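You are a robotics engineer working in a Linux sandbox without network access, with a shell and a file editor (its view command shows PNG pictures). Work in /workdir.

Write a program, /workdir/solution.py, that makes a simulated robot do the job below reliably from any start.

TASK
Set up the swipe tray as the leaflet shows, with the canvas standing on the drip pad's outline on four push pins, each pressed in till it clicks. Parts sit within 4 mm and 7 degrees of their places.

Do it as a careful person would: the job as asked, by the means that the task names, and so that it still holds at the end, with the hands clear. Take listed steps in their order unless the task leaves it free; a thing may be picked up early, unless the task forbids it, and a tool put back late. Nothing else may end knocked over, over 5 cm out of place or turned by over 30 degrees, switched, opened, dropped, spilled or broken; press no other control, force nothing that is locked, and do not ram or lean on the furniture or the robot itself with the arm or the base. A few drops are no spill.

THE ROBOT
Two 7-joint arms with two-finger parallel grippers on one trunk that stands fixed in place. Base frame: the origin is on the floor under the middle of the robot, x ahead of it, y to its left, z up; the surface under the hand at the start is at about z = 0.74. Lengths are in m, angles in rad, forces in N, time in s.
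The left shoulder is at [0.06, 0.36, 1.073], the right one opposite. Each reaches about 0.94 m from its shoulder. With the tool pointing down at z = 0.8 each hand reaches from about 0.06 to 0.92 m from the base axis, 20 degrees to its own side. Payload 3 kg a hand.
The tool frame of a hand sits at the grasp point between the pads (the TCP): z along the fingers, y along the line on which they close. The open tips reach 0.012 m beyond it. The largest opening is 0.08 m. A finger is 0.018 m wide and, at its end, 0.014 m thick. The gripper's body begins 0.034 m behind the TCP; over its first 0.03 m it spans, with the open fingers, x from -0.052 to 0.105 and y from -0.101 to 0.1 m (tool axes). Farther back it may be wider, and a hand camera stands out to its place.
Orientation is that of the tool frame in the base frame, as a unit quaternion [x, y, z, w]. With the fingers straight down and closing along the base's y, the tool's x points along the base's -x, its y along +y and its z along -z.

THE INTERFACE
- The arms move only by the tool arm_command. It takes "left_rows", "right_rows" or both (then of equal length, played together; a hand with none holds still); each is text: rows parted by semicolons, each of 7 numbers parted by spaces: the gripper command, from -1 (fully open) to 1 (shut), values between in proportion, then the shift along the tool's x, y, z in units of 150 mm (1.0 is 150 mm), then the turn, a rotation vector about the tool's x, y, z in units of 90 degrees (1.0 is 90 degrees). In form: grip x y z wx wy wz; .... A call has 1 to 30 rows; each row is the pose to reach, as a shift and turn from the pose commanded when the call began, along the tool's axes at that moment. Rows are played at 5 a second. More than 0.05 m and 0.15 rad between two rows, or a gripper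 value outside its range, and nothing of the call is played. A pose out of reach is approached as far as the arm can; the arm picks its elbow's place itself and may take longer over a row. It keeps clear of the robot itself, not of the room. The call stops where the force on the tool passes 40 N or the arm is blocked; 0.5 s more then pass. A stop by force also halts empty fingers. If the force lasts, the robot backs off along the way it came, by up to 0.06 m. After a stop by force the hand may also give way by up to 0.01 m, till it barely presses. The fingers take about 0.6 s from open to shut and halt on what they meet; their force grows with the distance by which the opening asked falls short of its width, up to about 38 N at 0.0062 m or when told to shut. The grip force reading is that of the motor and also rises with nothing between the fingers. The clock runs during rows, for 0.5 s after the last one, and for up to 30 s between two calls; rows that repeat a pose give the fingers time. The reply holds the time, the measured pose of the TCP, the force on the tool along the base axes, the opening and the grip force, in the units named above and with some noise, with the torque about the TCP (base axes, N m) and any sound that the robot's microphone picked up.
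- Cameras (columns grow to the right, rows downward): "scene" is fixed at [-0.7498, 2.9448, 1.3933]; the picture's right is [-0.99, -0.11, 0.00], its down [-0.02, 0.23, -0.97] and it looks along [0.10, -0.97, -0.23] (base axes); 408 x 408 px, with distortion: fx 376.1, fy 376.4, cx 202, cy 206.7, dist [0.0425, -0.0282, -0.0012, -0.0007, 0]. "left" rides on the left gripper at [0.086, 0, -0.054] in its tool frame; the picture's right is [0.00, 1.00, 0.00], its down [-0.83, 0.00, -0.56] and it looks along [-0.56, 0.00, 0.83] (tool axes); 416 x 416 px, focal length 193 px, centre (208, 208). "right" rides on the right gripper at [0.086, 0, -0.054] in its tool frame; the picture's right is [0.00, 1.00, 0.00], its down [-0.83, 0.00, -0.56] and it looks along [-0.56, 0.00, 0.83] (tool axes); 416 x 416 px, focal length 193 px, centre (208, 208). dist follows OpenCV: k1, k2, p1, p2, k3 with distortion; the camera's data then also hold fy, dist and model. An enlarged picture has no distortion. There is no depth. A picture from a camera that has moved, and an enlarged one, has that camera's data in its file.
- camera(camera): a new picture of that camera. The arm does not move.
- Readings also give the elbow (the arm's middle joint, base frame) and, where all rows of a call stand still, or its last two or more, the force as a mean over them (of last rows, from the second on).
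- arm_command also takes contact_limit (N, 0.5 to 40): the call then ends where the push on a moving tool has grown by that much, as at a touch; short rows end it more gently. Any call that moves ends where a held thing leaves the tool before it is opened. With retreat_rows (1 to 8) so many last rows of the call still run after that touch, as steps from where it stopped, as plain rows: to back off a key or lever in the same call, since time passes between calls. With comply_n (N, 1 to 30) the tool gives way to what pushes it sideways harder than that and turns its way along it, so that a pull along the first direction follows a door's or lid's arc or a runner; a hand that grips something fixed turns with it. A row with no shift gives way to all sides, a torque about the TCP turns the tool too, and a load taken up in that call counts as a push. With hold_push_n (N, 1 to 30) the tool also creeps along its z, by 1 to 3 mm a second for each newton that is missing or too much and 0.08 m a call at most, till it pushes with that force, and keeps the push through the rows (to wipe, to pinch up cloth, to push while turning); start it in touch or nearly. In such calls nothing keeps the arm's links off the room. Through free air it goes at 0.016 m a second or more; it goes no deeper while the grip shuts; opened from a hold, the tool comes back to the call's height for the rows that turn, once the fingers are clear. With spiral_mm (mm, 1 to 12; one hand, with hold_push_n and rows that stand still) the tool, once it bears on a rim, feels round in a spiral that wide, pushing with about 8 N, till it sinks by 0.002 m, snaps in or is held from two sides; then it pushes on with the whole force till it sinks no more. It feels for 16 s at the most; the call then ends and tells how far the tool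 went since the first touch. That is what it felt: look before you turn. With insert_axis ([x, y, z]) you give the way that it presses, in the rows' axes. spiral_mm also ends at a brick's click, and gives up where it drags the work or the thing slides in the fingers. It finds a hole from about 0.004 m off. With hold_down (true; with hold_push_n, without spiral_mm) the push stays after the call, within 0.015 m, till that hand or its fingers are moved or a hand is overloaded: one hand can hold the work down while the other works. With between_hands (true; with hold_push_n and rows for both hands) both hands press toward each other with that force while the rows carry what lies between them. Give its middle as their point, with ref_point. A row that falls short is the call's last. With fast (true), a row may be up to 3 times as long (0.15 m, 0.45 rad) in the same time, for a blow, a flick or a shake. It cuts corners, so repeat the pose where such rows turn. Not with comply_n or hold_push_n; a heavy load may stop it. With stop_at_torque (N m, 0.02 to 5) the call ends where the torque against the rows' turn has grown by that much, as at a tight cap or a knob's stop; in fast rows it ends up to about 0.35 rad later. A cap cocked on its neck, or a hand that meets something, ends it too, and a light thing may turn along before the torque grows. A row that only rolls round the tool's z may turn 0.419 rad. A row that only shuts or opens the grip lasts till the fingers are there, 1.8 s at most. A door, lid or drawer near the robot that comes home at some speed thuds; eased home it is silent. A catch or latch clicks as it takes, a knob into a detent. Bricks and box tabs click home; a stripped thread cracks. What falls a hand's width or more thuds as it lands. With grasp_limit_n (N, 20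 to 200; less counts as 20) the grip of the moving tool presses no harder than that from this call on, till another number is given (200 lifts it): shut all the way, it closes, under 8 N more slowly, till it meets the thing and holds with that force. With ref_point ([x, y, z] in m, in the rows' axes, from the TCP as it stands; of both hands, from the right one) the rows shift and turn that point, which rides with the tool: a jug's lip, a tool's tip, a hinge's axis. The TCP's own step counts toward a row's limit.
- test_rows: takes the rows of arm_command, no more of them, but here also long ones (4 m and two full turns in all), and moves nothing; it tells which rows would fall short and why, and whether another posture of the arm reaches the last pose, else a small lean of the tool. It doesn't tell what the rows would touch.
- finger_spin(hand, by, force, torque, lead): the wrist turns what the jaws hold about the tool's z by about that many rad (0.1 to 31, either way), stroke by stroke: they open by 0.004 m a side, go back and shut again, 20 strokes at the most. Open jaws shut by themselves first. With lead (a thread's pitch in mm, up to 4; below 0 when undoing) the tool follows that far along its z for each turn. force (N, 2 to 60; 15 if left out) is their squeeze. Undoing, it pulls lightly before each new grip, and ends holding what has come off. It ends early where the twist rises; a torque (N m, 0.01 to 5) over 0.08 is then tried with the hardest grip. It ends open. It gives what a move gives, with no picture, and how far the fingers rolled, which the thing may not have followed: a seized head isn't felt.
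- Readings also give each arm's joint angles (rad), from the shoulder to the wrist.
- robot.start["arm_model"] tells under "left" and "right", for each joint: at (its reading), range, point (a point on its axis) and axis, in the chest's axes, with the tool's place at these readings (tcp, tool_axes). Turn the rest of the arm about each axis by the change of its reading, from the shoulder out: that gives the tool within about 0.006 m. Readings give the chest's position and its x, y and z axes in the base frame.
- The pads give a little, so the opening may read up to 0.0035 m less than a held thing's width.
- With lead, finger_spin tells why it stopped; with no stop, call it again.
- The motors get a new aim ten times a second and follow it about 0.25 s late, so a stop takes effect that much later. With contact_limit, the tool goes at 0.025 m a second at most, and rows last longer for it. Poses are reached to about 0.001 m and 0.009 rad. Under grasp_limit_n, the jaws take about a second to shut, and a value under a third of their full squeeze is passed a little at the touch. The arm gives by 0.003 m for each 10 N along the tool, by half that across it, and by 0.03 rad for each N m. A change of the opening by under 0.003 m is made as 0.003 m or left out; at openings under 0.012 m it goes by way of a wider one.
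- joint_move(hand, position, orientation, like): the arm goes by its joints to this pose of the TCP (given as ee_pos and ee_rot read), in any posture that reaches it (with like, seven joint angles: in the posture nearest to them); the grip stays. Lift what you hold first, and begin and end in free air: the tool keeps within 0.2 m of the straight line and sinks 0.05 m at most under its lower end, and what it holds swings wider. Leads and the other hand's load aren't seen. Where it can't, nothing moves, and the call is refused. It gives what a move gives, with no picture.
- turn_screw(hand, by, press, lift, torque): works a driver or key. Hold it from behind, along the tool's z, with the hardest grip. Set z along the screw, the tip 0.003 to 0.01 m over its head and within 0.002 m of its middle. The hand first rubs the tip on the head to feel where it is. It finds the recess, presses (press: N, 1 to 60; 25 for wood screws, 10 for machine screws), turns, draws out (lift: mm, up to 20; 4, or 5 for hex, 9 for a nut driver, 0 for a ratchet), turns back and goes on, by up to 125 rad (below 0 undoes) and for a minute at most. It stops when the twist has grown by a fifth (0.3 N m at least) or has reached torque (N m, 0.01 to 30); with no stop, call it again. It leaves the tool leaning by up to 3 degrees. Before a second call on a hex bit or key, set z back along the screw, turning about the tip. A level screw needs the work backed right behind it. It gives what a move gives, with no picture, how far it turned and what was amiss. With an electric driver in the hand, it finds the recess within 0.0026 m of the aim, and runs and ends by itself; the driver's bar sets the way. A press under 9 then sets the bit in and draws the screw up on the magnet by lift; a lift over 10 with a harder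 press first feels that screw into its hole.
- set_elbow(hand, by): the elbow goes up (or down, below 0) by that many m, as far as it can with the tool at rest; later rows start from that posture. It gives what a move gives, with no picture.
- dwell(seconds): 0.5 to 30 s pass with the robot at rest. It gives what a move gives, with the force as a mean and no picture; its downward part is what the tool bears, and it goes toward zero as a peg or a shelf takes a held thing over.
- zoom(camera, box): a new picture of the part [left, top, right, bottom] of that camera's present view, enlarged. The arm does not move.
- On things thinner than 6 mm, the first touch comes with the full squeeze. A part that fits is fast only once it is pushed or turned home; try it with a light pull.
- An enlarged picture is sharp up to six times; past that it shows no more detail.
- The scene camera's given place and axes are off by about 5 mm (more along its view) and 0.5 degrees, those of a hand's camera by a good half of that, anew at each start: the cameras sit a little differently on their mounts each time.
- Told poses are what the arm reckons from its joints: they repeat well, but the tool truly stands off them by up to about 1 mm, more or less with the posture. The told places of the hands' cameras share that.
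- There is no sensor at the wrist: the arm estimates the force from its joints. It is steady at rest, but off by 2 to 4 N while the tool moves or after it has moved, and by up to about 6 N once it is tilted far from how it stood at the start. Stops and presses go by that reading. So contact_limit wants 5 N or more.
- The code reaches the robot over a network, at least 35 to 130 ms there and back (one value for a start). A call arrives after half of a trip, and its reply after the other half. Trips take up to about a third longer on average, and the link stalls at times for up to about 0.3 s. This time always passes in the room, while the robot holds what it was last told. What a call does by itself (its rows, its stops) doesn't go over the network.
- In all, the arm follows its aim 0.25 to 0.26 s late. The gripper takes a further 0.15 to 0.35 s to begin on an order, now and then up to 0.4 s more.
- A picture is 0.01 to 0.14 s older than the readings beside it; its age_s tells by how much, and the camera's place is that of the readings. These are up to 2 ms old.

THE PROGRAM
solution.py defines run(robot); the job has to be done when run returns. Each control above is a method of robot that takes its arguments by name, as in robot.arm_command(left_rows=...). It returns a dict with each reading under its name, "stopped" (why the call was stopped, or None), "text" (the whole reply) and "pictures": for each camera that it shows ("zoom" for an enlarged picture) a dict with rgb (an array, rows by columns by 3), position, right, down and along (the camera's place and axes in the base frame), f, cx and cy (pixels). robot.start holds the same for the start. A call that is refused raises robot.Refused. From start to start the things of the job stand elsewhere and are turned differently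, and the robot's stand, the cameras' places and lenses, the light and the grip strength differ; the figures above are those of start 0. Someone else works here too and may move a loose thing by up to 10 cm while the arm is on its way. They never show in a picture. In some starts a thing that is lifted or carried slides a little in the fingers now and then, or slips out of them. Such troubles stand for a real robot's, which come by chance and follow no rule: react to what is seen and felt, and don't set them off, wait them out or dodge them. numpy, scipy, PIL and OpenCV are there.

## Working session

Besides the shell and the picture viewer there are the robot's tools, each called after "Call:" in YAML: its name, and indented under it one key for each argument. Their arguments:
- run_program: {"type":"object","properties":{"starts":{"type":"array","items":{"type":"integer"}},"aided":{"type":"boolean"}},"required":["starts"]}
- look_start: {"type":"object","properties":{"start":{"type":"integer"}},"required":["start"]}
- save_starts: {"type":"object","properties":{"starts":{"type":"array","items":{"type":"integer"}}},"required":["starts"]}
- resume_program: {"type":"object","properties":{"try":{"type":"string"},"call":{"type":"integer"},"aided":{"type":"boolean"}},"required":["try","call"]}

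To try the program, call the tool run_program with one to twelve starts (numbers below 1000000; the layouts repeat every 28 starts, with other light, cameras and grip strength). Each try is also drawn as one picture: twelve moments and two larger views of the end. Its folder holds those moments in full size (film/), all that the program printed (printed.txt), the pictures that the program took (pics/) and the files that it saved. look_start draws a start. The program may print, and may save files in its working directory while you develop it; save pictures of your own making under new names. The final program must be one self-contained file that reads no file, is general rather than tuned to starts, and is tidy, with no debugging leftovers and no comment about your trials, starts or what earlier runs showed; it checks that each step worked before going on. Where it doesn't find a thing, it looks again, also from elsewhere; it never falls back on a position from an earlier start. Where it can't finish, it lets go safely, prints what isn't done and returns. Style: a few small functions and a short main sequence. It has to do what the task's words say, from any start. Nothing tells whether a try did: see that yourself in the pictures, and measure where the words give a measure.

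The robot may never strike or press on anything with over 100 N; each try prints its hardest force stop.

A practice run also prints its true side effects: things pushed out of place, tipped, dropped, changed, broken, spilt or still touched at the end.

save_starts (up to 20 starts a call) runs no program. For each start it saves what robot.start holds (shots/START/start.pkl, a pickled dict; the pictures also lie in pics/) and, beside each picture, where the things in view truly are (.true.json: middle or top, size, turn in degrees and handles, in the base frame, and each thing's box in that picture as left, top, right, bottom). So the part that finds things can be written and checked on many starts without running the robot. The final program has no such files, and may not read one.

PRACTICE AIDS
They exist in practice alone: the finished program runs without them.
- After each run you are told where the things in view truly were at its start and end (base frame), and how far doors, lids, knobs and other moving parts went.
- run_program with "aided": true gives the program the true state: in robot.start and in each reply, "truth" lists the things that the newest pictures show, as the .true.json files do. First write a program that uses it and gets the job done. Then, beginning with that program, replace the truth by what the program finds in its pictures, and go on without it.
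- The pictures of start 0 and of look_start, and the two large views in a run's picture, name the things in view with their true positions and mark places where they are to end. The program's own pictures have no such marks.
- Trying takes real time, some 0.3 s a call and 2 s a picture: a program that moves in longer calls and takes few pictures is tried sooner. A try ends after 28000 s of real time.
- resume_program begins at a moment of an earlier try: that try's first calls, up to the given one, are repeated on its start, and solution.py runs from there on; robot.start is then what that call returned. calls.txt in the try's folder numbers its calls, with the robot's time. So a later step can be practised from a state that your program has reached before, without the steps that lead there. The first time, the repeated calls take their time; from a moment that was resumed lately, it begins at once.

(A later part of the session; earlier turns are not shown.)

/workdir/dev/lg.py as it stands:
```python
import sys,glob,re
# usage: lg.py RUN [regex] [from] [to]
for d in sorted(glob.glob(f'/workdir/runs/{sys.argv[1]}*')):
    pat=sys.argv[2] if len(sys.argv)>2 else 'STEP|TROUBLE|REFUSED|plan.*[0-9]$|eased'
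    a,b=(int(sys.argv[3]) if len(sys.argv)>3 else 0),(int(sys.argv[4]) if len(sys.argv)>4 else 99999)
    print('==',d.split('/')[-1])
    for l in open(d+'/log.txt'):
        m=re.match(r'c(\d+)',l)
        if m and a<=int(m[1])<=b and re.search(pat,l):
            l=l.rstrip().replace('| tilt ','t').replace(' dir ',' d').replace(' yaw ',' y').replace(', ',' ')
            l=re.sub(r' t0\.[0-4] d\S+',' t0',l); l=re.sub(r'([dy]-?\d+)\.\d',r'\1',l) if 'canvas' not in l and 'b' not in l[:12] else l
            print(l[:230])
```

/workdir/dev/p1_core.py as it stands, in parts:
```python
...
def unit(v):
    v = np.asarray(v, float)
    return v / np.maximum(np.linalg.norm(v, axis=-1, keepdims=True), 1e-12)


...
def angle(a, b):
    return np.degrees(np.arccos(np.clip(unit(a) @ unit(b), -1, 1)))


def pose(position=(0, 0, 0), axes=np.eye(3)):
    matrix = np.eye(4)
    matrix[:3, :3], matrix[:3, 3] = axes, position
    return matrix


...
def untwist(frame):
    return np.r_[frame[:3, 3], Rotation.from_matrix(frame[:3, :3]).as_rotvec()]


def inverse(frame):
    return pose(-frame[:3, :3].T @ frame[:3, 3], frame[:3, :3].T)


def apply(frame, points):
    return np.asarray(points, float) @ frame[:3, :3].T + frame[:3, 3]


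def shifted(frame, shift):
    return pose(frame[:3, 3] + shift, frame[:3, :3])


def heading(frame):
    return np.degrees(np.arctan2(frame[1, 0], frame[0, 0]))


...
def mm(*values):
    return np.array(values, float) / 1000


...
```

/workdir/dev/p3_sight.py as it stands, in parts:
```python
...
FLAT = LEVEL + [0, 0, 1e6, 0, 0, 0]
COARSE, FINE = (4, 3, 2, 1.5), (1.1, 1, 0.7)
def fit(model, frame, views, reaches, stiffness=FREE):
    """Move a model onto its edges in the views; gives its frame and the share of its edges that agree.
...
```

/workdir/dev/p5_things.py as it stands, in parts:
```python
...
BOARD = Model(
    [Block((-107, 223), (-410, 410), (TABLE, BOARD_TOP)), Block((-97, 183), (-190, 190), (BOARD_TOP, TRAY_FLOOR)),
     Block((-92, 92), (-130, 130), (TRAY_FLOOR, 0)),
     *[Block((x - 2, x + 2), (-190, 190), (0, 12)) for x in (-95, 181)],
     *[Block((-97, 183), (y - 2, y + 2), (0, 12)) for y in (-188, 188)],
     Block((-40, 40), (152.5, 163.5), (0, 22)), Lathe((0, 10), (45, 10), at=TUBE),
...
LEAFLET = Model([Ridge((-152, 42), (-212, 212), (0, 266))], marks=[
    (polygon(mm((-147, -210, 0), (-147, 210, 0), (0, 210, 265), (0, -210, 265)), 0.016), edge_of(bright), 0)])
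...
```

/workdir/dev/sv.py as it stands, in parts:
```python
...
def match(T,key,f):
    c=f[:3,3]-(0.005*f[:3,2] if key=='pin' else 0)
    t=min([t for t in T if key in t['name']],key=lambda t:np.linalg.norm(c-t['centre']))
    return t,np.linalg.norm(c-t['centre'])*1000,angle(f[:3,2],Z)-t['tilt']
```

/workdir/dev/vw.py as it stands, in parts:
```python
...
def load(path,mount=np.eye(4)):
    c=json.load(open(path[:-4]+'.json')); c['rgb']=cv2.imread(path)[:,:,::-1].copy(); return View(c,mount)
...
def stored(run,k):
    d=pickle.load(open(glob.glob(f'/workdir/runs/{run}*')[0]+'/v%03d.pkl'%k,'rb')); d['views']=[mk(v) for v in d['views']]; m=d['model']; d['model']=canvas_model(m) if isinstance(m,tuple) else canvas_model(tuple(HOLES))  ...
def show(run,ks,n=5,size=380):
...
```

View /workdir/start0/pics/000_left.png

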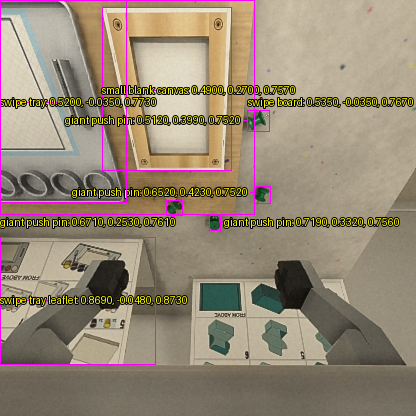

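View /workdir/runs/020_start0/film.png

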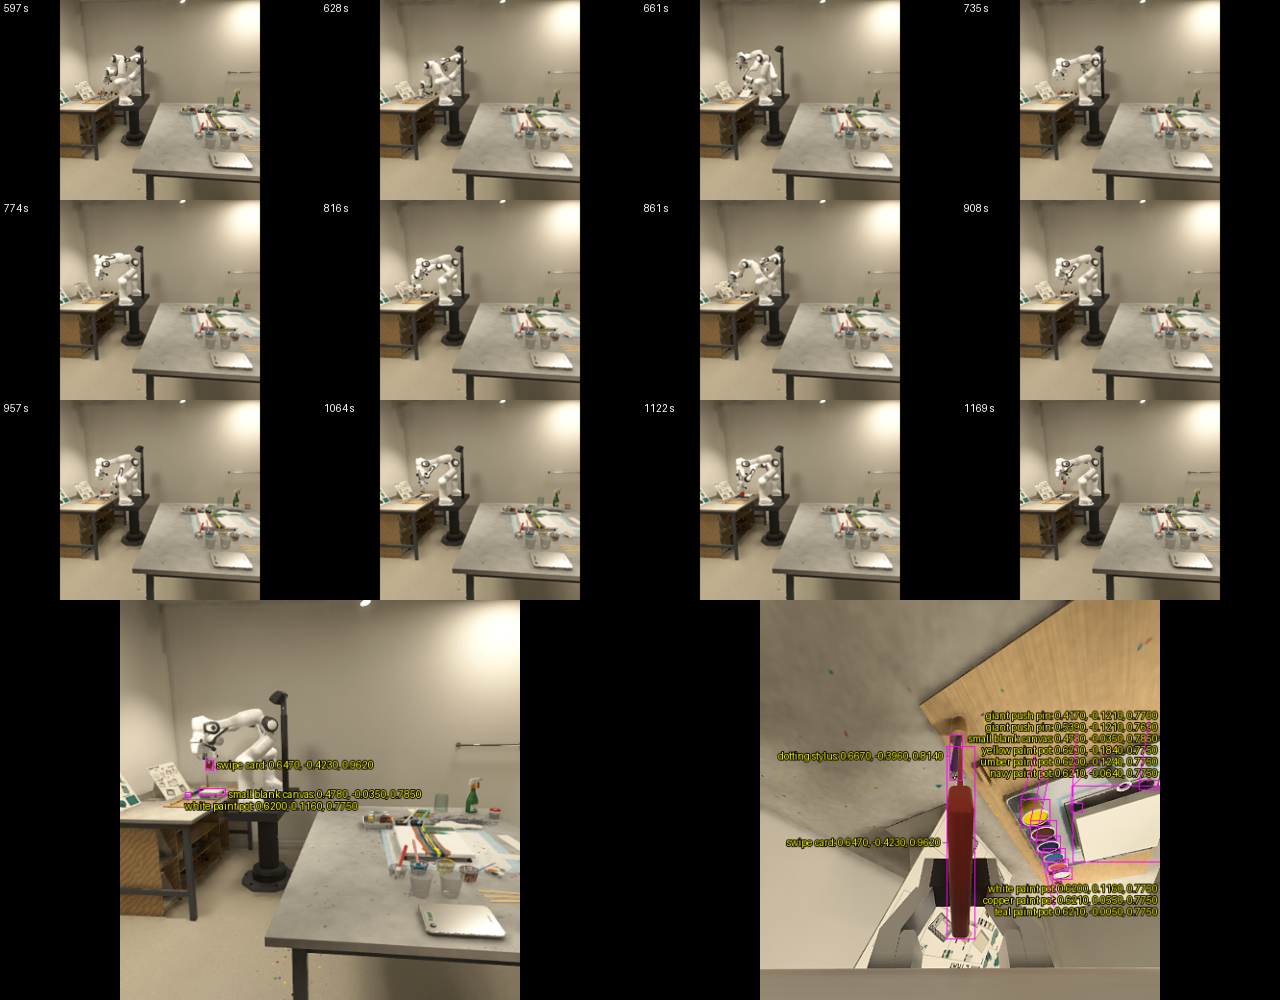

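```bash
cd /workdir; python3 dev/lg.py 021_start0 '.' 0 280 | cut -c1-200 | grep -v 'push\|plan' | head -90
```

```text
== 021_start0
c0 STEP get_ready 0 0.8889
c5 board [475.1 -38.2 753.0 t0 y-0.1] 0.7154 0.104 [-4.9 -38.2 -0.0] #0
c7 leaflet [920.3 -52.7 740.2 t0 y-1] 0.8891 #1
c7 leaflet [1076.1 480.6 740.2 t0 y-0] 0.6539 #2
c15 cal [4.8 1.9 0.2 0.9 -4.3 0.4] [476.2 -35.7 753.3 t0 y-0] 0.1399 #3
c24 cal [0.2 -2.5 3.7 -0.9 5.2 -1.4] [478.4 -34.0 752.5 t0 y0] 0.1153 #4
c27 leaflet [920.3 -50.3 739.7 t0 y-1] 0.8601 #5
c27 leaflet [1079.1 483.5 739.7 t0 y0] 0.6505 #6
c29 board [476.5 -35.1 752.5 t0 y-0.2] 0.7368 0.7368 [-1.8 -1.1 0.0] #7
c35 survey 300 [476.5 -35.1 752.5 t0 y-0] #8
c35 found pin [718.3 329.4 751.2 t180.0 d0 y180] 0.9131 [649.9 423.0 751.4 t94.0 d-20 y160] 0.8121 [675.1 246.6 760.4 t94.0 d-40 y140] 0.746 [513.1 394.2 751.4 t94.0 d-60 y120] 0.7403 [660.7 246.6 778
c35 found canvas [487.3 264.6 757.2 t0 y0.0] 0.4225 [345.7 242.8 748.2 t0 y90.0] 0.238
c42 survey -300 [476.5 -35.1 752.5 t0 y-0] #9
c42 found white pot [518.0 -281.4 771.2 t0 y0] 0.8535 [420.8 -141.0 773.9 t80.0 d180 y180] 0.5296
c42 found copper pot [752.0 -371.4 761.1 t80.0 d100 y100] 0.5732 [658.4 -306.6 787.0 t0 y0] 0.3853
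c42 found teal pot [615.2 -360.6 771.2 t0 y0] 0.6462
c42 found navy pot [402.8 -299.4 771.2 t0 y0] 0.5272
c42 found umber pot [525.2 -418.2 771.2 t0 y0] 0.6785 [420.8 -313.8 770.1 t80.0 d140 y140] 0.3547
c42 found yellow pot [402.8 -483.0 762.2 t180.0 d0 y180] 0.704 [759.2 -371.4 761.1 t80.0 d120 y120] 0.2246
c42 found card [665.5 -300.9 786.5 t0 y-0] 0.8322 [712.6 -291.6 742.4 t88.0 d90 y90] 0.3001
c42 found stylus [663.2 -396.8 813.7 t0 y-0] 0.584
c42 STEP pin_canvas 0 20.62
c47 inspect canvas [489.8 269.5 757.5 t0 y-0.2] 0.7488 [2.5 5.0 0.3] #10
c47 inspect pin [514.6 394.1 751.7 t94.6 d-62 y119] 0.7717 [1.5 -0.1 0.2] #11
c50 confirm [490.3 269.4 757.5 t0 y-0] 0.7471 [0.5 -0.1 0.0] #12
c52 gripped left canvas [529.0 205.9 765.7 t179.6 d-71.7 y-0.2] [-39.5 -63.5 7.7 t179.7 d74.2 y-0.0] 0.026 0.0247 4
c55 board [480.6 -91.7 752.5 t0 y0.0] 0.5296 0.2037 [4.1 -56.5 0.0] #13
c58 board [479.2 -31.7 752.5 t0 y0.2] 0.705 0.7049 [2.6 3.4 -0.0] #14
c62 in hand canvas [-39.4 -62.4 9.2 t179.7 d-49.0 y0.1] 0.5109 0.5909 [0.1 1.1 1.4] 0.496 0.0247 #15
c62 over [479.2 -31.7 761.0 t0 y90] [542.5 7.8 896.0 t179.7 d-18 y90] 8
c64 down [0.0 0.0 0.0] [0.3 -0.7 0.1] [-0.8 -0.1 0.7]
c70 inspect canvas [479.3 -32.5 760.7 t0 y90.0] 0.6768 [-0.1 -0.3 -0.1] #16
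c74 inspect pin [647.7 424.0 751.2 t94.0 d162 y7] 0.618 [-2.2 1.0 -0.2] #17
c77 confirm [648.0 423.9 751.2 t94.0 d163 y-17] 0.724 [0.3 -0.1 0.0] #18
c79 gripped left pin [636.9 427.1 757.2 t166.1 d-16 y162] [-9.5 0.2 8.5 t100.0 d-0 y-0] 0.02208 0.0207 4
c84 board [479.9 -34.2 752.5 t0 y0.1] 0.4043 0.4043 [0.7 -2.5 0.0] #19
c86 in hand pin [-5.2 -3.0 4.3 t100.4 d2 y-41] 0.4955 0.6011 [4.4 -3.2 -4.2] 2.058 0.0207 #20
c88 board [479.9 -34.2 752.5 t0 y0.1] 0.3105 0.3105 [0.8 -2.4 0.0] #21
c90 in hand pin [-6.4 -0.9 5.2 t97.7 d6 y148] 0.5961 0.5961 [-0.0 2.2 0.1] 5.298 0.0207 #22
c92 board [480.0 -33.5 752.5 t0 y0.1] 0.4806 0.3958 [0.8 -1.8 0.0] #23
c94 in hand pin [-6.2 -0.9 5.5 t97.1 d5 y-163] 0.6063 0.6063 [0.2 0.0 0.3] 1.573 0.0207 #24
c95 over [533.0 323.4 765.4 t41.0 d-119 y59] [532.3 322.6 824.1 t137.9 d-120 y-113] 8
c97     arm_command ['stopped in row 2 (left hand): the force on the tool changed by as much']
c97 down [0.0 0.0 0.0] [-0.3 -0.3 4.5] [-0.2 0.5 1.5]
c100     arm_command ['stopped in row 1 (left hand): the force on the tool changed by as much']
c100 down [2.5 0.0 0.0] [2.6 -0.2 4.4] [1.0 0.2 1.8]
c106 inspect pin [533.9 326.1 765.1 t40.0 d-116 y-122] 0.7243 [-1.7 2.8 -4.7] #25
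c109 confirm [534.0 326.1 765.1 t40.0 d-116 y-116] 0.7141 [0.2 -0.0 0.0] #26
c111 gripped left pin [531.1 320.8 772.2 t150.0 d63 y63] [1.6 0.1 9.1 t170.0 d-179 y-180] 0.02208 0.0207 2
c115 in hand pin [3.3 -0.0 7.7 t170.5 d179 y-179] 0.5585 0.7113 [1.7 -0.1 -1.4] 0.5071 0.0207 #27
c115 over [540.4 53.8 781.3 t0 y-45] [539.7 53.7 840.2 t170.1 d-42 y134] 8
c116 confirm [540.3 54.3 769.8 t0 y-44] 0.9877 [-0.1 0.4 -0.0] #28
c119 feel [0.0 0.0 0.0] [0.1 -0.1 6.4] [-0.2 1.9 9.5]
c125     arm_command ['heard: snap']
c127    eased 0.791 [1.7 -0.4 3.1] True
c133 inspect canvas [479.0 -32.0 761.2 t0 y89.9] 0.6742 [-0.3 0.5 0.4] #29
c137 inspect pin [674.4 248.5 760.8 t94.2 d-45 y132] 0.6315 [-0.7 1.9 0.4] #30
c140 confirm [674.3 248.6 760.8 t94.2 d-45 y134] 0.613 [-0.1 0.1 0.0] #31
c142 gripped left pin [683.8 239.9 765.3 t145.7 d135 y135] [8.0 -0.6 10.9 t120.1 d-179 y179] 0.02208 0.0207 2
c147 board [480.0 -34.3 752.5 t0 y0.1] 0.2784 0.2784 [0.8 -2.6 0.0] #32
c150 board [479.2 -31.7 752.5 t0 y0.2] 0.6884 0.6884 [0.0 0.0 -0.0] #33
c154 in hand pin [8.9 -0.0 10.2 t120.4 d-179 y124] 0.4215 0.6153 [1.0 0.5 -0.8] 0.4283 0.0207 #34
c154 over [588.2 323.6 765.4 t41.0 d-119 y-119] [586.7 319.8 828.6 t161.0 d-120 y60] 8
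c156 down [0.0 0.0 0.0] [-0.5 0.3 0.2] [0.3 1.1 2.0]
c162 inspect pin [587.6 324.4 765.7 t40.1 d-120 y-107] 0.7813 [-0.2 0.4 0.0] #35
c165 confirm [587.8 324.5 765.7 t40.1 d-120 y-120] 0.758 [0.2 0.1 -0.0] #36
c167 gripped left pin [584.7 319.2 772.2 t149.8 d59 y59] [1.9 -0.2 8.6 t170.1 d178 y180] 0.02208 0.0207 2
c171 in hand pin [3.6 -0.1 7.3 t170.9 d-175 y175] 0.572 0.6968 [1.7 0.1 -1.3] 1.244 0.0207 #37
c172 over [539.9 -118.6 780.9 t0 y-60] [541.2 -119.2 839.0 t171.1 d-66 y120] 8
c173 confirm [540.5 -118.6 769.4 t0 y-60] 0.9916 [0.6 -0.0 0.0] #38
c176 feel [0.0 0.0 0.0] [0.1 -0.1 6.6] [-0.4 1.8 7.6]
c181     arm_command ['heard: snap']
c183    eased 0.7913 [1.2 -1.2 4.1] True
c189 inspect canvas [479.0 -32.0 761.3 t0 y90.0] 0.6503 [0.0 0.0 0.1] #39
c193 inspect pin [514.2 394.2 752.1 t94.1 d-63 y88] 0.5868 [-0.4 0.1 0.4] #40
c196 confirm [514.4 394.3 752.1 t94.1 d-62 y117] 0.7596 [0.2 0.1 0.0] #41
c198 gripped left pin [510.2 401.0 760.1 t175.9 d118 y102] [-8.0 2.6 7.4 t90.0 d165 y63] 0.02432 0.0224 2
c201 board [480.2 -90.4 752.5 t0 y0.5] 0.3563 0.3206 [1.0 -58.7 0.0] #42
c204 board [479.1 -31.9 752.5 t0 y0.5] 0.6738 0.6724 [-0.1 -0.2 -0.0] #43
c208 in hand pin [-7.3 3.0 7.9 t90.4 d163 y159] 0.6125 0.6125 [0.7 0.4 0.4] 1.704 0.0224 #44
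c209 over [586.2 324.0 760.4 t94.0 d-29 y156] [578.4 327.6 818.8 t175.5 d154 y134] 8
c211     arm_command ['stopped in row 2 (left hand): the force on the tool changed by as much']
c211 down [0.0 0.0 0.0] [0.5 -0.4 0.1] [-0.4 -0.9 1.1]
c217 inspect pin [586.9 323.2 760.8 t94.2 d-29 y-162] 0.6432 [0.2 -0.3 0.3] #45
c220 confirm [586.7 323.6 760.8 t94.2 d-29 y150] 0.6098 [-0.2 0.4 0.0] #46
c222 gripped left pin [598.2 317.4 765.8 t146.2 d150 y150] [7.8 -0.6 11.2 t119.6 d-179 y-179] 0.02208 0.0207 2
c225 board [479.8 -34.4 752.5 t0 y0.1] 0.2623 0.2623 [0.8 -2.5 0.0] #47
c228 board [478.8 -31.9 752.5 t0 y0.2] 0.7007 0.7007 [-0.2 0.0 -0.0] #48
c232 in hand pin [11.6 0.1 8.0 t121.5 d180 y173] 0.4294 0.6247 [3.8 0.7 -3.2] 1.905 0.0207 #49
```

```bash
cd /workdir; sed -n '/^def weigh_up/,/^# ---/p' runs/020_start0/solution.py; sed -n '/^def deliver/,/^def rests/p' runs/020_start0/solution.py; python3 dev/lg.py 018 'in hand|feel' | cut -c1-160; python3 dev/lg.py 020 'in hand|down' | cut -c1-160
```

```text
def weigh_up(arm, views=None):
    """Measure how the part lies in the fingers, by the hand's own camera unless views are given."""
    thing, model = arm.held, arm.held.model
    if arm.width < 0.002:
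        raise Trouble(f"the {thing.name} has slipped out")
    views = views or [arm.zoom(thing.place, model.radius + 0.012)]
    frame, agreement = fit(model, thing.frame, views, COARSE[2:] + FINE)
    first = agreement
    if agreement < 0.6:
        pivot = arm.tool[:3, 3]
        swung = [pose(pivot, turn(axis, by)) @ pose(-pivot) @ thing.frame
                 for axis in arm.tool[:3, 1:3].T for by in (*range(-40, 41, 8), -4, 4)]
        frame, agreement = best_of([(frame, agreement + 0.08), locate(model, swung, cube(3, 3), views)])
    note('in hand', thing.name, inverse(arm.tool) @ frame, first, agreement, untwist(inverse(thing.frame) @ frame), arm.width, views=views, model=model, frame=frame)
    if agreement > 0.4:
        sight = unit(frame[:3, 3] - views[0].eye) * (len(views) == 1)
        frame = shifted(frame, np.clip((thing.place - frame[:3, 3]) @ sight, -0.002, 0.002) * sight)
        arm.take(thing, squared(frame, arm.tool[:3, 1]) if model.round else frame)


# ---------------------------------------------------------------- picking and placing
def deliver(scene, arm, seat):
    """Carry the held part to a seat, put it in and let go."""
    thing, doubted = arm.held, False
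    for _ in range(4):
        ground, hold = scene.use(arm), arm.hold
        tools = seat.goals @ inverse(hold)
        costs, postures, room = appraise(arm, ground, tools, arm.width + 0.002, seat.lean)
        best = costs.argmin()
        if not np.isfinite(costs[best]):
            raise Trouble(f"the {thing.name} cannot be put down as it is held")
        arm.travel(shifted(tools[best], thing.model.hover), postures[best], ground)
        weigh_up(arm)
        if not base_is_there(scene, arm, seat.base, seat.goals[best]) and not doubted:
            find_board(scene, arm)
            doubted = True
        elif angle(hold[:3, 2], arm.hold[:3, 2]) < 5 and np.linalg.norm(hold[:3, 3] - arm.hold[:3, 3]) < 0.005:
            goal = seat.goals[best]
            if thing.model.round:
                goal = squared(goal, thing.frame[:3, 1])
            arm.reach(shifted(goal @ inverse(arm.hold), thing.model.hover))
            note('over', goal, arm.tool, room[best])
            seat.put(scene, arm, goal)
            arm.held, scene.focus = None, thing
            arm.grip(opening_for(arm.width + 0.002, room[best]))
            return arm.reach(shifted(arm.tool, thing.model.hover))
    raise Trouble(f"the {thing.name} does not keep still")


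def rests(scene, thing, tilt, seat=None):
== 018_start0
c54 in hand canvas [0.5 -62.2 8.4 t179.9 d84.2 y-0.2] 0.6223 [0.3 -0.3 0.3 -0.6 0.6 -0.0] 0.0248 #11
c56 in hand canvas [0.2 -62.5 8.7 t179.5 d34.8 y-0.0] 0.6099 [0.1 0.0 -0.1 3.7 6.5 -2.8] 0.0248 #12
c75 in hand pin [-9.1 0.4 5.7 t90.7 d-0 y39] 0.7537 [-0.3 -0.6 0.3 -11.4 -10.6 -4.9] 0.0207 #17
c79 in hand pin [-8.9 0.5 6.0 t90.7 d-0 y-103] 0.807 [-0.0 0.1 0.6 4.3 0.2 -53.0] 0.0207 #18
c95 in hand pin [-1.7 -0.2 8.9 t169.5 d-2 y-3] 0.7501 [0.5 -0.0 0.2 -7.9 6.5 52.1] 0.0207 #22
c99 in hand pin [-1.9 0.3 9.0 t169.6 d-3 y-180] 0.6772 [-0.2 0.5 0.2 2.2 1.8 -0.5] 0.0207 #23
c103 feel [0.0 0.0 0.0] [-0.2 0.2 5.9] [-0.8 -0.2 0.3]
c131 in hand pin [9.8 0.1 7.2 t100.2 d180 y179] 0.8534 [-0.8 0.5 -1.0 0.5 -3.1 -0.0] 0.0207 #28
c135 in hand pin [9.5 0.2 7.5 t100.3 d-180 y-180] 0.7925 [-0.6 0.1 -0.6 1.3 -0.3 -0.0] 0.0207 #29
c151 in hand pin [0.4 0.3 10.1 t167.3 d-176 y-179] 0.6884 [0.9 -0.1 -1.4 9.7 51.4 -0.5] 0.0207 #33
c153 in hand pin [0.2 0.1 10.3 t167.2 d-176 y-180] 0.679 [1.5 -0.2 -0.7 -0.5 1.0 -0.3] 0.0207 #34
c157 feel [0.0 0.0 0.0] [-0.0 0.2 5.9] [-3.4 0.1 7.4]
c182 in hand pin [0.3 0.8 7.0 t91.9 d151 y82] 0.8376 [-0.3 -0.5 -0.8 28.5 -32.7 83.9] 0.0292 #39
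c184 in hand pin [0.0 1.0 7.2 t91.9 d151 y89] 0.8398 [-0.1 0.2 0.0 2.5 0.0 80.5] 0.0292 #40
c199 in hand pin [9.3 0.2 11.0 t120.3 d179 y179] 0.7143 [-0.2 -0.6 -1.2 -19.6 -9.7 -1.1] 0.0207 #44
c201 in hand pin [9.2 0.1 10.8 t120.2 d179 y-171] 0.7686 [-0.6 -0.1 -0.0 -1.3 0.2 -73.2] 0.0207 #45
c206 in hand pin [8.9 -0.1 11.4 t120.3 d179 y-179] 0.7781 [0.1 -0.1 -0.1 1.1 -1.1 -2.4] 0.0207 #47
c221 in hand pin [0.8 0.1 8.8 t174.3 d-175 y-179] 0.7166 [-0.6 0.3 0.5 11.9 15.4 -0.3] 0.0207 #51
c225 in hand pin [0.9 0.2 9.5 t174.0 d-177 y-169] 0.7375 [-0.7 0.1 -0.3 -2.8 4.8 -183.4] 0.0207 #52
c229 feel [0.0 0.0 0.0] [0.2 -0.3 5.5] [-1.5 1.3 9.2]
c276 in hand pin [-5.1 0.0 14.0 t42.4 d-174 y77] 0.7948 [0.4 -1.8 -2.1 144.1 -23.7 -95.1] 0.0233 #61
c280 in hand pin [-5.0 -1.4 14.1 t45.0 d-167 y-0] 0.7983 [0.5 -1.4 -1.8 88.7 -36.3 -0.5] 0.0233 #62
c285 in hand pin [-5.0 -0.7 14.3 t42.7 d-172 y0] 0.7827 [0.4 0.5 -1.9 -70.8 32.6 0.3] 0.0233 #64
c301 in hand pin [9.5 -0.0 9.4 t110.0 d179 y173] 0.8291 [-0.5 0.2 -0.9 -5.9 1.3 38.9] 0.0211 #68
c303 in hand pin [9.5 0.2 8.8 t110.1 d179 y-168] 0.7206 [-1.3 0.3 -0.3 1.0 -0.7 -69.5] 0.0211 #69
c308 in hand pin [9.5 0.1 8.9 t110.0 d179 y180] 0.7281 [-1.0 -0.0 -0.6 1.2 1.9 0.1] 0.0211 #71
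c323 in hand pin [1.8 0.5 14.7 t174.7 d-171 y176] 0.7859 [-0.9 0.5 -0.3 12.7 2.1 69.1] 0.0211 #75
c325 in hand pin [1.4 0.3 15.2 t174.7 d-173 y-180] 0.8214 [0.0 -0.2 -0.2 -2.1 0.8 -0.3] 0.0211 #76
c329 feel [0.0 0.0 0.0] [0.2 -0.6 5.8] [-0.3 0.8 6.2]
c353 in hand canvas [19.8 -88.2 8.2 t179.7 d-139.7 y90.0] 0.5273 [-0.2 0.3 0.6 3.9 0.1 -4.3] 0.0247 #81
c357 in hand canvas [19.8 -87.7 8.2 t179.8 d-159.3 y89.9] 0.558 [0.6 0.1 0.1 -1.0 2.3 1.4] 0.0247 #82
== 020_start0
c409 in hand white pot [0.4 -0.3 20.6 t179.3 d30 y-44] 0.6336 0.6336 [0.1 -0.2 -0.6 10.2 3.1 -0.0] 0.0491 #2
c411 in hand white pot [1.3 -0.0 19.4 t179.9 d-37 y-180] 0.6517 0.6517 [-0.7 0.3 1.0 7.3 8.6 0.0] 0.0491 #3
c414 down [0.0 0.3 0.1] [1.7 1.5 1.1]
c434 in hand copper pot [-18.9 0.7 10.4 t107.2 d-1 y0] 0.8056 0.8056 [-1.2 -0.6 0.4 -14.8 48.1 0.2] 0.0486 #8
c438 in hand copper pot [-19.2 0.0 10.2 t107.2 d-0 y180] 0.7166 0.7166 [0.4 -0.6 0.3 -1.1 1.1 -0.0] 0.0486 #9
c443 in hand copper pot [-19.0 -0.0 10.2 t106.5 d-0 y-180] 0.7984 0.7984 [0.0 -0.1 0.6 -14.2 -13.5 0.1] 0.0486 #12
c446 down [-0.8 0.0 0.8] [3.0 0.1 1.6]
c459 in hand copper pot [10.5 0.3 19.5 t143.9 d-178 y-179] 0.6397 0.6397 [1.5 0.3 2.5 9.6 -69.0 -0.4] 0.0486 #16
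c463 in hand copper pot [10.4 0.1 19.5 t144.7 d179 y180] 0.6728 0.6728 [1.4 -0.2 -0.0 -18.4 -14.2 0.2] 0.0486 #17
c470 in hand copper pot [10.5 0.3 19.6 t143.5 d-179 y180] 0.6536 0.6536 [1.4 0.2 -0.3 7.9 20.9 0.0] 0.0486 #20
c473 down [-0.6 0.1 14.0] [1.1 0.0 -1.4]
c473 TROUBLE the copper pot has met something on its way down set_down:1176 < deliver:1301 < advance:1362 < install:1373 < put_in:1585 < persist:1699
c481 in hand copper pot [10.6 0.3 19.3 t142.5 d-179 y180] 0.6645 0.6645 [1.1 -0.0 0.0 5.9 17.6 0.1] 0.0486 #23
c487 in hand copper pot [10.3 0.1 20.6 t139.9 d-179 y180] 0.5914 0.6714 [2.2 -0.2 -1.0 -6.4 46.0 0.0] 0.0486 #26
c490 down [-0.4 -2.0 1.0] [0.8 -0.8 2.1]
c504 in hand copper pot [0.4 -0.0 19.5 t179.9 d-55 y139] 0.4483 0.709 [-0.1 0.1 0.3 1.0 -3.7 -79.4] 0.0486 #30
c508 in hand copper pot [0.7 0.1 19.8 t179.9 d33 y-143] 0.4015 0.6908 [-0.4 0.2 -0.2 -2.8 -1.8 -642.4] 0.0486 #31
c514 in hand copper pot [0.3 -0.0 20.3 t179.5 d31 y-180] 0.701 0.701 [0.2 -0.1 -0.3 -3.3 -5.5 -0.0] 0.0486 #34
c516 down [0.3 -0.3 0.8] [0.2 0.8 0.2]
c536 in hand teal pot [1.8 -0.1 19.8 t179.6 d22 y180] 0.7102 0.7102 [-1.5 -0.3 0.3 -1.5 -3.9 0.0] 0.0486 #39
c540 in hand teal pot [1.3 0.4 20.5 t179.6 d-28 y-180] 0.6985 0.6985 [-0.6 0.5 0.1 5.5 0.1 -0.0] 0.0486 #40
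c542 down [-0.2 -0.7 -0.5] [2.1 0.3 3.5]
c561 in hand navy pot [0.8 -0.3 19.5 t179.7 d77 y-44] 0.7336 0.7336 [0.1 -0.5 0.5 0.0 -5.6 -0.0] 0.0486 #45
c565 in hand navy pot [0.7 -0.1 21.0 t178.9 d169 y-180] 0.5797 0.6597 [-0.5 0.2 -1.1 1.4 19.4 -0.0] 0.0486 #46
c568 down [0.0 -0.0 0.3] [1.3 1.4 0.4]
c587 in hand umber pot [-0.1 0.4 21.5 t179.6 d-145 y-75] 0.6086 0.6086 [-0.6 -0.1 -1.4 -10.8 -0.4 0.2] 0.0486 #51
c591 in hand umber pot [0.0 -0.1 20.6 t179.2 d-20 y176] 0.3722 0.7186 [0.7 -0.5 0.3 0.1 -19.8 56.7] 0.0486 #52
c594 down [-0.6 0.3 0.5] [2.4 1.3 1.5]
c613 in hand yellow pot [12.4 -0.3 14.8 t145.1 d178 y179] 0.6245 0.6245 [0.3 -0.3 0.5 -16.2 -89.6 -0.2] 0.0488 #57
c617 in hand yellow pot [12.1 -0.1 16.5 t141.2 d179 y-180] 0.617 0.617 [1.4 0.3 -1.2 6.8 68.7 0.5] 0.0486 #58
c620 down [0.2 -0.0 0.4] [1.0 1.3 -0.2]
c637 in hand card [20.5 0.8 30.7 t177.4 d-13 y-90] 0.6293 0.6293 [-0.8 -3.0 1.1 -42.8 10.6 9.5] 0.008 #63
c641 in hand card [23.0 -0.3 29.2 t177.4 d10 y-89] 0.5754 0.6935 [1.1 -3.7 3.3 1.0 -18.9 -9.2] 0.008 #64
c644 down [0.4 0.6 22.7] [4.0 -0.1 0.2]
c644 TROUBLE the card has met something on its way down set_down:1176 < deliver:1301 < advance:1362 < install:1373 < put_in:1585 < persist:1699
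c658 in hand card [21.1 0.1 31.9 t178.5 d-172 y-90] 0.6788 0.6788 [-0.4 0.6 -1.2 -70.7 11.4 0.1] 0.008 #70
c661 down [-0.1 0.2 4.1] [1.3 0.2 2.3]
c661 TROUBLE the card has met something on its way down set_down:1176 < deliver:1301 < advance:1362 < install:1373 < put_in:1585 < persist:1699
```

```bash
cd /workdir; cat > /tmp/t.py <<'E'
from dev.vw import *
import re
for run in ('021_start0','021_start1','021_start2'):
    ks=[int(m[1]) for l in open(f'runs/{run}/log.txt') if (m:=re.match(r'c\d+ board .*#(\d+)',l))]
    tr={'021_start0':(0.477,-0.035),'021_start1':(0.377,-0.085)}.get(run)
    if not tr:
        L=pickle.load(open('dev/layouts.pkl','rb')); t=[t for t in L[2][0] if t['name']=='swipe tray'][0]['centre']; tr=(t[0]-0.043,t[1])
    old=pose((*tr,0.7528))
    for k in ks[:(30 if run[-1]=='0' else 3)]:
        v=stored(run,k)['views'][0]
        out=[]
        for d in (0,0.06,-0.06,0.012):
            f,_=fit(BOARD,shifted(old,d*Y),[v],(8,5,3),FLAT)
            f2,a=fit(BOARD,f,[v],(3,2.5))
            out.append('%.2f (%5.1f %5.1f %4.1f)'%(a,*((f-old)[:2,3]*1000),heading(f)))
        print(run[-1],k,'%.2f'%np.linalg.norm(v.eye-old[:3,3]),*out)
E
python3 /tmp/t.py 2>&1 || python3 - < /tmp/t.py
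```

```text
0 0 0.50 0.77 ( -1.9  -3.2 -0.1) 0.46 ( -1.8  57.8 -0.1) 0.45 ( -2.0 -63.7 -0.1) 0.45 ( -1.8  14.4 -0.1)
0 7 0.50 0.76 ( -0.5  -0.1 -0.2) 0.46 ( -0.2  60.3 -0.2) 0.48 ( -0.7 -60.2 -0.2) 0.76 ( -0.5   0.5 -0.2)
0 13 0.68 0.76 (  3.3   0.6  0.1) 0.54 (  3.1  61.2  0.1) 0.54 (  3.4 -56.7  0.0) 0.76 (  3.3   1.1  0.1)
0 14 0.49 0.75 (  2.1   3.3  0.2) 0.45 (  2.0  63.7  0.2) 0.45 (  2.3 -58.4  0.2) 0.75 (  2.1   3.3  0.2)
0 19 0.67 0.64 (  2.9   0.7  0.1) 0.46 (  2.8  61.3  0.0) 0.44 (  3.1 -57.3 -0.1) 0.64 (  2.9   1.2  0.1)
0 21 0.67 0.65 (  3.0   0.8  0.1) 0.45 (  2.8  61.6  0.1) 0.43 (  3.1 -57.4 -0.0) 0.65 (  3.0   1.3  0.1)
0 23 0.67 0.63 (  2.9   0.8  0.1) 0.45 (  2.8  61.3  0.1) 0.44 (  3.2 -57.1 -0.0) 0.63 (  2.9   1.3  0.1)
0 32 0.67 0.67 (  3.1   0.6  0.1) 0.46 (  2.9  61.0  0.1) 0.43 (  3.2 -57.6 -0.0) 0.67 (  3.1   1.1  0.1)
0 33 0.49 0.74 (  2.1   3.3  0.2) 0.49 (  1.8  63.6  0.1) 0.49 (  2.2 -57.0  0.1) 0.74 (  2.1   3.3  0.2)
0 42 0.67 0.69 (  3.0   0.7  0.1) 0.47 (  2.8  61.2  0.1) 0.44 (  3.1 -57.7 -0.0) 0.69 (  3.0   1.2  0.1)
0 43 0.49 0.71 (  2.2   3.1  0.2) 0.46 (  1.9  63.2  0.2) 0.46 (  2.4 -57.2  0.2) 0.71 (  2.2   3.1  0.2)
0 47 0.67 0.68 (  2.9   0.6  0.1) 0.46 (  2.8  61.1  0.1) 0.44 (  3.1 -57.8 -0.0) 0.68 (  3.0   1.1  0.1)
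0 48 0.49 0.75 (  1.8   3.1  0.2) 0.49 (  1.6  63.2  0.2) 0.49 (  1.9 -57.1  0.2) 0.75 (  1.8   3.1  0.2)
0 54 0.49 0.61 (  2.5   3.0  0.2) 0.37 (  2.2  63.5  0.1) 0.37 (  2.6 -57.2  0.2) 0.61 (  2.5   3.0  0.2)
0 56 0.67 0.68 (  3.3   0.1  0.1) 0.49 (  3.1  61.1  0.0) 0.49 (  3.4 -57.8 -0.0) 0.68 (  3.3   0.5  0.1)
0 57 0.49 0.77 (  2.2   2.9  0.2) 0.48 (  2.0  63.2  0.2) 0.49 (  2.4 -57.3  0.2) 0.77 (  2.2   2.9  0.2)
0 61 0.67 0.66 (  3.1   0.1  0.1) 0.49 (  2.8  61.2  0.1) 0.48 (  3.1 -57.7 -0.0) 0.66 (  3.1   0.6  0.1)
0 62 0.49 0.76 (  2.6   3.1  0.2) 0.48 (  2.3  63.4  0.1) 0.49 (  2.6 -57.1  0.2) 0.76 (  2.5   3.1  0.2)
0 68 0.49 0.60 (  2.2   3.1  0.2) 0.37 (  1.9  63.4  0.1) 0.36 (  2.2 -57.2  0.2) 0.60 (  2.1   3.1  0.2)
0 72 0.49 0.61 (  2.3   3.0  0.2) 0.38 (  2.1  63.2  0.2) 0.38 (  2.5 -57.3  0.2) 0.61 (  2.3   3.0  0.2)
1 0 0.52 0.56 ( -1.7  -3.3  0.5) 0.37 ( -2.2  59.2  0.4) 0.34 ( -1.0 -68.5  0.6) 0.34 ( -1.8  13.8  0.5)
1 3 0.50 0.60 ( -2.5  -2.4  0.5) 0.41 ( -3.0  61.7  0.5) 0.40 ( -2.0 -66.6  0.5) 0.40 ( -2.6  14.6  0.5)
1 6 0.50 0.59 ( -2.3  -2.5  0.5) 0.41 ( -2.8  61.6  0.5) 0.40 ( -1.7 -66.7  0.5) 0.40 ( -2.4  13.7  0.5)
2 0 0.50 0.67 (  2.2  -2.1 -0.1) 0.42 (  2.5  62.9 -0.2) 0.39 (  2.2 -62.9 -0.2) 0.40 (  2.4  16.3 -0.2)
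2 1 0.50 0.69 ( -1.1  -0.7 -0.1) 0.48 ( -0.5  59.8 -0.2) 0.44 ( -1.1 -61.8 -0.2) 0.43 ( -0.7  13.3 -0.2)
2 2 0.47 0.76 (  2.1  -1.7 -0.0) 0.47 (  2.4  59.0  0.0) 0.49 (  2.5 -61.6  0.0) 0.76 (  2.2  -1.6  0.0)
```

```bash
cd /workdir; cat > /tmp/t.py <<'E'
from dev.vw import *
import re
run='021_start0'
old=pose((0.477,-0.035,0.7528))
last=None
for l in open(f'runs/{run}/log.txt'):
    if (m:=re.match(r'c\d+ board .*#(\d+)',l)):
        v=stored(run,int(m[1]))['views'][0]
        if v.trust<1:
            v.trust=10
            f,_=fit(BOARD,old,[v],(8,5,3),FLAT); f2,a=fit(BOARD,f,[v],(3,2.5,2,1.5)); last=(v,f2)
            print('   board',np.round(untwist(inverse(old)@f2)*1000,1),'%.2f'%a)
    if (m:=re.match(r'c\d+ in hand (\w+) .*\] [\d.]+ [\d.]+ (\[.*\]) .*#(\d+)',l)) and last:
        d=stored(run,int(m[3])); own,w=d['views']; mod=d['model']
        if np.abs(w.told-last[0].told).max()>0.002: print('moved'); continue
        prev=np.array(eval(m[2]))/1000
        f0,a0=fit(mod,d['frame'],[own],COARSE[1:]+FINE)
        w.frame=old@inverse(last[1])@w.frame; w.trust=3
        f1,a1=fit(mod,d['frame'],[own,w],COARSE+FINE)
        fw,aw=fit(mod,f1,[w],COARSE[1:]+FINE)
        tool=own.told@inverse(pose(mm(86,0,-54),np.column_stack([Y,unit([-0.83,0,-0.56]),unit([-0.56,0,0.83])])))
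        loc=lambda f: np.round(apply(inverse(tool),f[:3,3])*1000,1)
        print(m[1],m[3],'prior',np.round(loc(d['frame'])-prev*1000,1),'own',loc(f0),'%.2f'%a0,'both',loc(f1),'%.2f'%a1,'w %.2f'%aw,'ang %.1f'%angle(f0[:3,2],f1[:3,2]))
E
python3 - < /tmp/t.py
```

```text
   board [ 3.3  0.6  2.8 -1.7 -1.7  1.8] 0.75
moved
   board [ 2.9  1.5  1.6 -0.3 -5.4  1. ] 0.67
pin 20 prior [-10.    0.7   8.7] own [-7.5  1.   6.8] 0.70 both [-8.6  0.1  7.1] 0.69 w 0.71 ang 6.4
   board [ 2.9  1.4  1.9 -0.7 -5.   1.2] 0.67
pin 22 prior [-6.7 -2.2  5.6] own [-7.7  1.   7.1] 0.71 both [-9.2  0.2  7.5] 0.62 w 0.78 ang 7.3
   board [ 2.9  1.5  1.8 -0.8 -5.   1.2] 0.67
pin 24 prior [-6.7 -0.3  5.4] own [-7.8  0.9  7.1] 0.71 both [-9.1  0.4  7.6] 0.57 w 0.74 ang 9.1
pin 27 prior [1.5 0.9 9.6] own [ 0.1  0.6 11.8] 0.60 both [ 1.2  0.8 10.5] 0.66 w 0.54 ang 1.5
   board [ 3.   1.2  1.9 -0.8 -5.   0.8] 0.70
moved
moved
   board [ 3.   1.4  1.7 -0.6 -5.5  1. ] 0.72
moved
   board [ 2.8  1.3  1.9 -0.2 -5.2  1.1] 0.72
moved
moved
   board [ 3.3 -0.2  3.6 -1.3  0.3  2. ] 0.66
moved
   board [ 3.1  0.4  2.5 -0.9 -1.9  1.9] 0.64
moved
moved
moved
moved
```

```bash
cd /workdir; cat > /tmp/t.py <<'E'
from dev.vw import *
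import re
for run in ('021_start0','021_start1','021_start2'):
  for l in list(open(f'runs/{run}/log.txt'))[:22]:
    if (m:=re.match(r'c\d+ leaflet .*#(\d+)',l)):
        d=stored(run,int(m[1])); v=d['views'][0]
        f,a=fit(LEAFLET,d['frame'],[v],(8,6,5)); 
        print(l.strip()[:90],'free %.2f'%a,np.round(untwist(inverse(d['frame'])@f)*1000,0), 'flat12 %.2f'%fit(LEAFLET,d['frame'],[v],(12,),FLAT)[1])
show('021_start2',[3,4,5,6],4,400) 
E
python3 - < /tmp/t.py; grep -n 'leaflet' runs/021_start2/log.txt | head -4
```

```text
c7 leaflet [920.3 -52.7 740.2 | tilt 0.0 dir 53.4 yaw -1.1] 0.8891 #1 free 0.89 [-0. -0.  0. -1.  4. -1.] flat12 0.93
c7 leaflet [1076.1 480.6 740.2 | tilt 0.0 dir -71.4 yaw -0.1] 0.6539 #2 free 0.74 [-1.  3.  2. 15.  4. 10.] flat12 0.74
c27 leaflet [920.3 -50.3 739.7 | tilt 0.0 dir 41.6 yaw -1.2] 0.8601 #5 free 0.88 [-0. -1.  2. -3.  3. -2.] flat12 0.87
c27 leaflet [1079.1 483.5 739.7 | tilt 0.0 dir -84.2 yaw 0.1] 0.6505 #6 free 0.75 [-0.  3.  1. 16.  4. 11.] flat12 0.75
c6 leaflet [811.5 -131.8 740.2 | tilt 0.0 dir 43.4 yaw 3.0] 0.8032 #1 free 0.84 [-0. -2. -1. -9. 13. -8.] flat12 0.87
c6 leaflet [969.7 432.4 740.2 | tilt 0.0 dir 140.1 yaw 0.1] 0.6536 #2 free 0.69 [ 2.  3. -5.  5. 10.  8.] flat12 0.75
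c14 leaflet [811.2 -131.4 740.2 | tilt 0.0 dir 47.0 yaw 3.0] 0.8022 #4 free 0.84 [-0. -3. -1. -9. 15. -9.] flat12 0.87
c14 leaflet [969.5 432.8 740.2 | tilt 0.0 dir 150.6 yaw 0.2] 0.6725 #5 free 0.69 [ 1.  2. -4.  5. 10.  6.] flat12 0.74
c22 leaflet [811.0 -131.4 740.2 | tilt 0.0 dir 55.9 yaw 2.9] 0.8022 #7 free 0.84 [-0. -2. -1. -8. 13. -8.] flat12 0.87
c22 leaflet [969.9 433.3 740.2 | tilt 0.0 dir 107.7 yaw 0.5] 0.6498 #8 free 0.69 [ 2.  3. -6.  7. 11.  7.] flat12 0.74
c30 leaflet [811.4 -131.5 740.2 | tilt 0.0 dir 42.7 yaw 3.0] 0.8052 #10 free 0.84 [-0. -2. -1. -8. 13. -8.] flat12 0.87
c30 leaflet [969.6 432.6 740.2 | tilt 0.0 dir 152.3 yaw 0.1] 0.6754 #11 free 0.71 [ 2.  2. -5.  6.  8.  7.] flat12 0.75
c10 leaflet [873.3 -49.2 740.2 | tilt 0.0 dir 52.1 yaw -2.2] 0.517 #3 free 0.85 [-3. -1.  9. -3.  2. -2.] flat12 0.66
c10 leaflet [1030.1 483.6 740.2 | tilt 0.0 dir -61.6 yaw 0.0] 0.5229 #4 free 0.76 [-5.  1.  7. 13.  6.  8.] flat12 0.63
c12 leaflet [873.2 -52.4 740.2 | tilt 0.0 dir 40.7 yaw -3.0] 0.4579 #5 free 0.86 [-4.  3.  8. -5.  8. 10.] flat12 0.69
c12 leaflet [1030.0 482.6 740.2 | tilt 0.0 dir 34.2 yaw -0.1] 0.6779 #6 free 0.85 [-5. -1.  0. -5. 48. -4.] flat12 0.77
c14 leaflet [874.7 -48.5 740.2 | tilt 0.0 dir 1.1 yaw -2.1] 0.5085 #7 free 0.82 [ -4.  -2.  10.   2. -11.   1.] flat12 0.62
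c14 leaflet [1031.4 485.2 740.2 | tilt 0.0 dir -66.4 yaw 0.6] 0.4934 #8 free 0.75 [-6. -2.  8. 10.  3. -6.] flat12 0.66
c22 leaflet [873.7 -49.1 740.2 | tilt 0.0 dir 49.5 yaw -2.0] 0.5141 #12 free 0.86 [-4. -1.  9. -5.  3. -7.] flat12 0.67
c22 leaflet [1030.4 484.3 740.2 | tilt 0.0 dir -62.9 yaw 0.5] 0.5292 #13 free 0.75 [-4.  1.  6. 13.  7.  5.] flat12 0.65
c24 leaflet [874.6 -54.0 740.2 | tilt 0.0 dir 49.7 yaw -3.7] 0.4879 #14 free 0.85 [-6.  4.  8. -6.  9. 21.] flat12 0.69
c24 leaflet [1030.1 482.3 740.2 | tilt 0.0 dir 43.6 yaw -0.0] 0.6637 #15 free 0.86 [-5. -1. -0. -5. 52. -5.] flat12 0.76
c26 leaflet [874.7 -48.5 740.2 | tilt 0.0 dir 9.5 yaw -2.1] 0.5021 #16 free 0.82 [ -4.  -2.  10.   2. -11.   0.] flat12 0.62
c26 leaflet [1031.1 485.9 740.2 | tilt 0.0 dir -64.3 yaw 0.8] 0.4815 #17 free 0.76 [-6. -2.  8. 10.  3. -6.] flat12 0.66
5:c10 leaflet [873.3 -49.2 740.2 | tilt 0.0 dir 52.1 yaw -2.2] 0.517 #3
6:c10 leaflet [1030.1 483.6 740.2 | tilt 0.0 dir -61.6 yaw 0.0] 0.5229 #4
7:c12 leaflet [873.2 -52.4 740.2 | tilt 0.0 dir 40.7 yaw -3.0] 0.4579 #5
8:c12 leaflet [1030.0 482.6 740.2 | tilt 0.0 dir 34.2 yaw -0.1] 0.6779 #6
```

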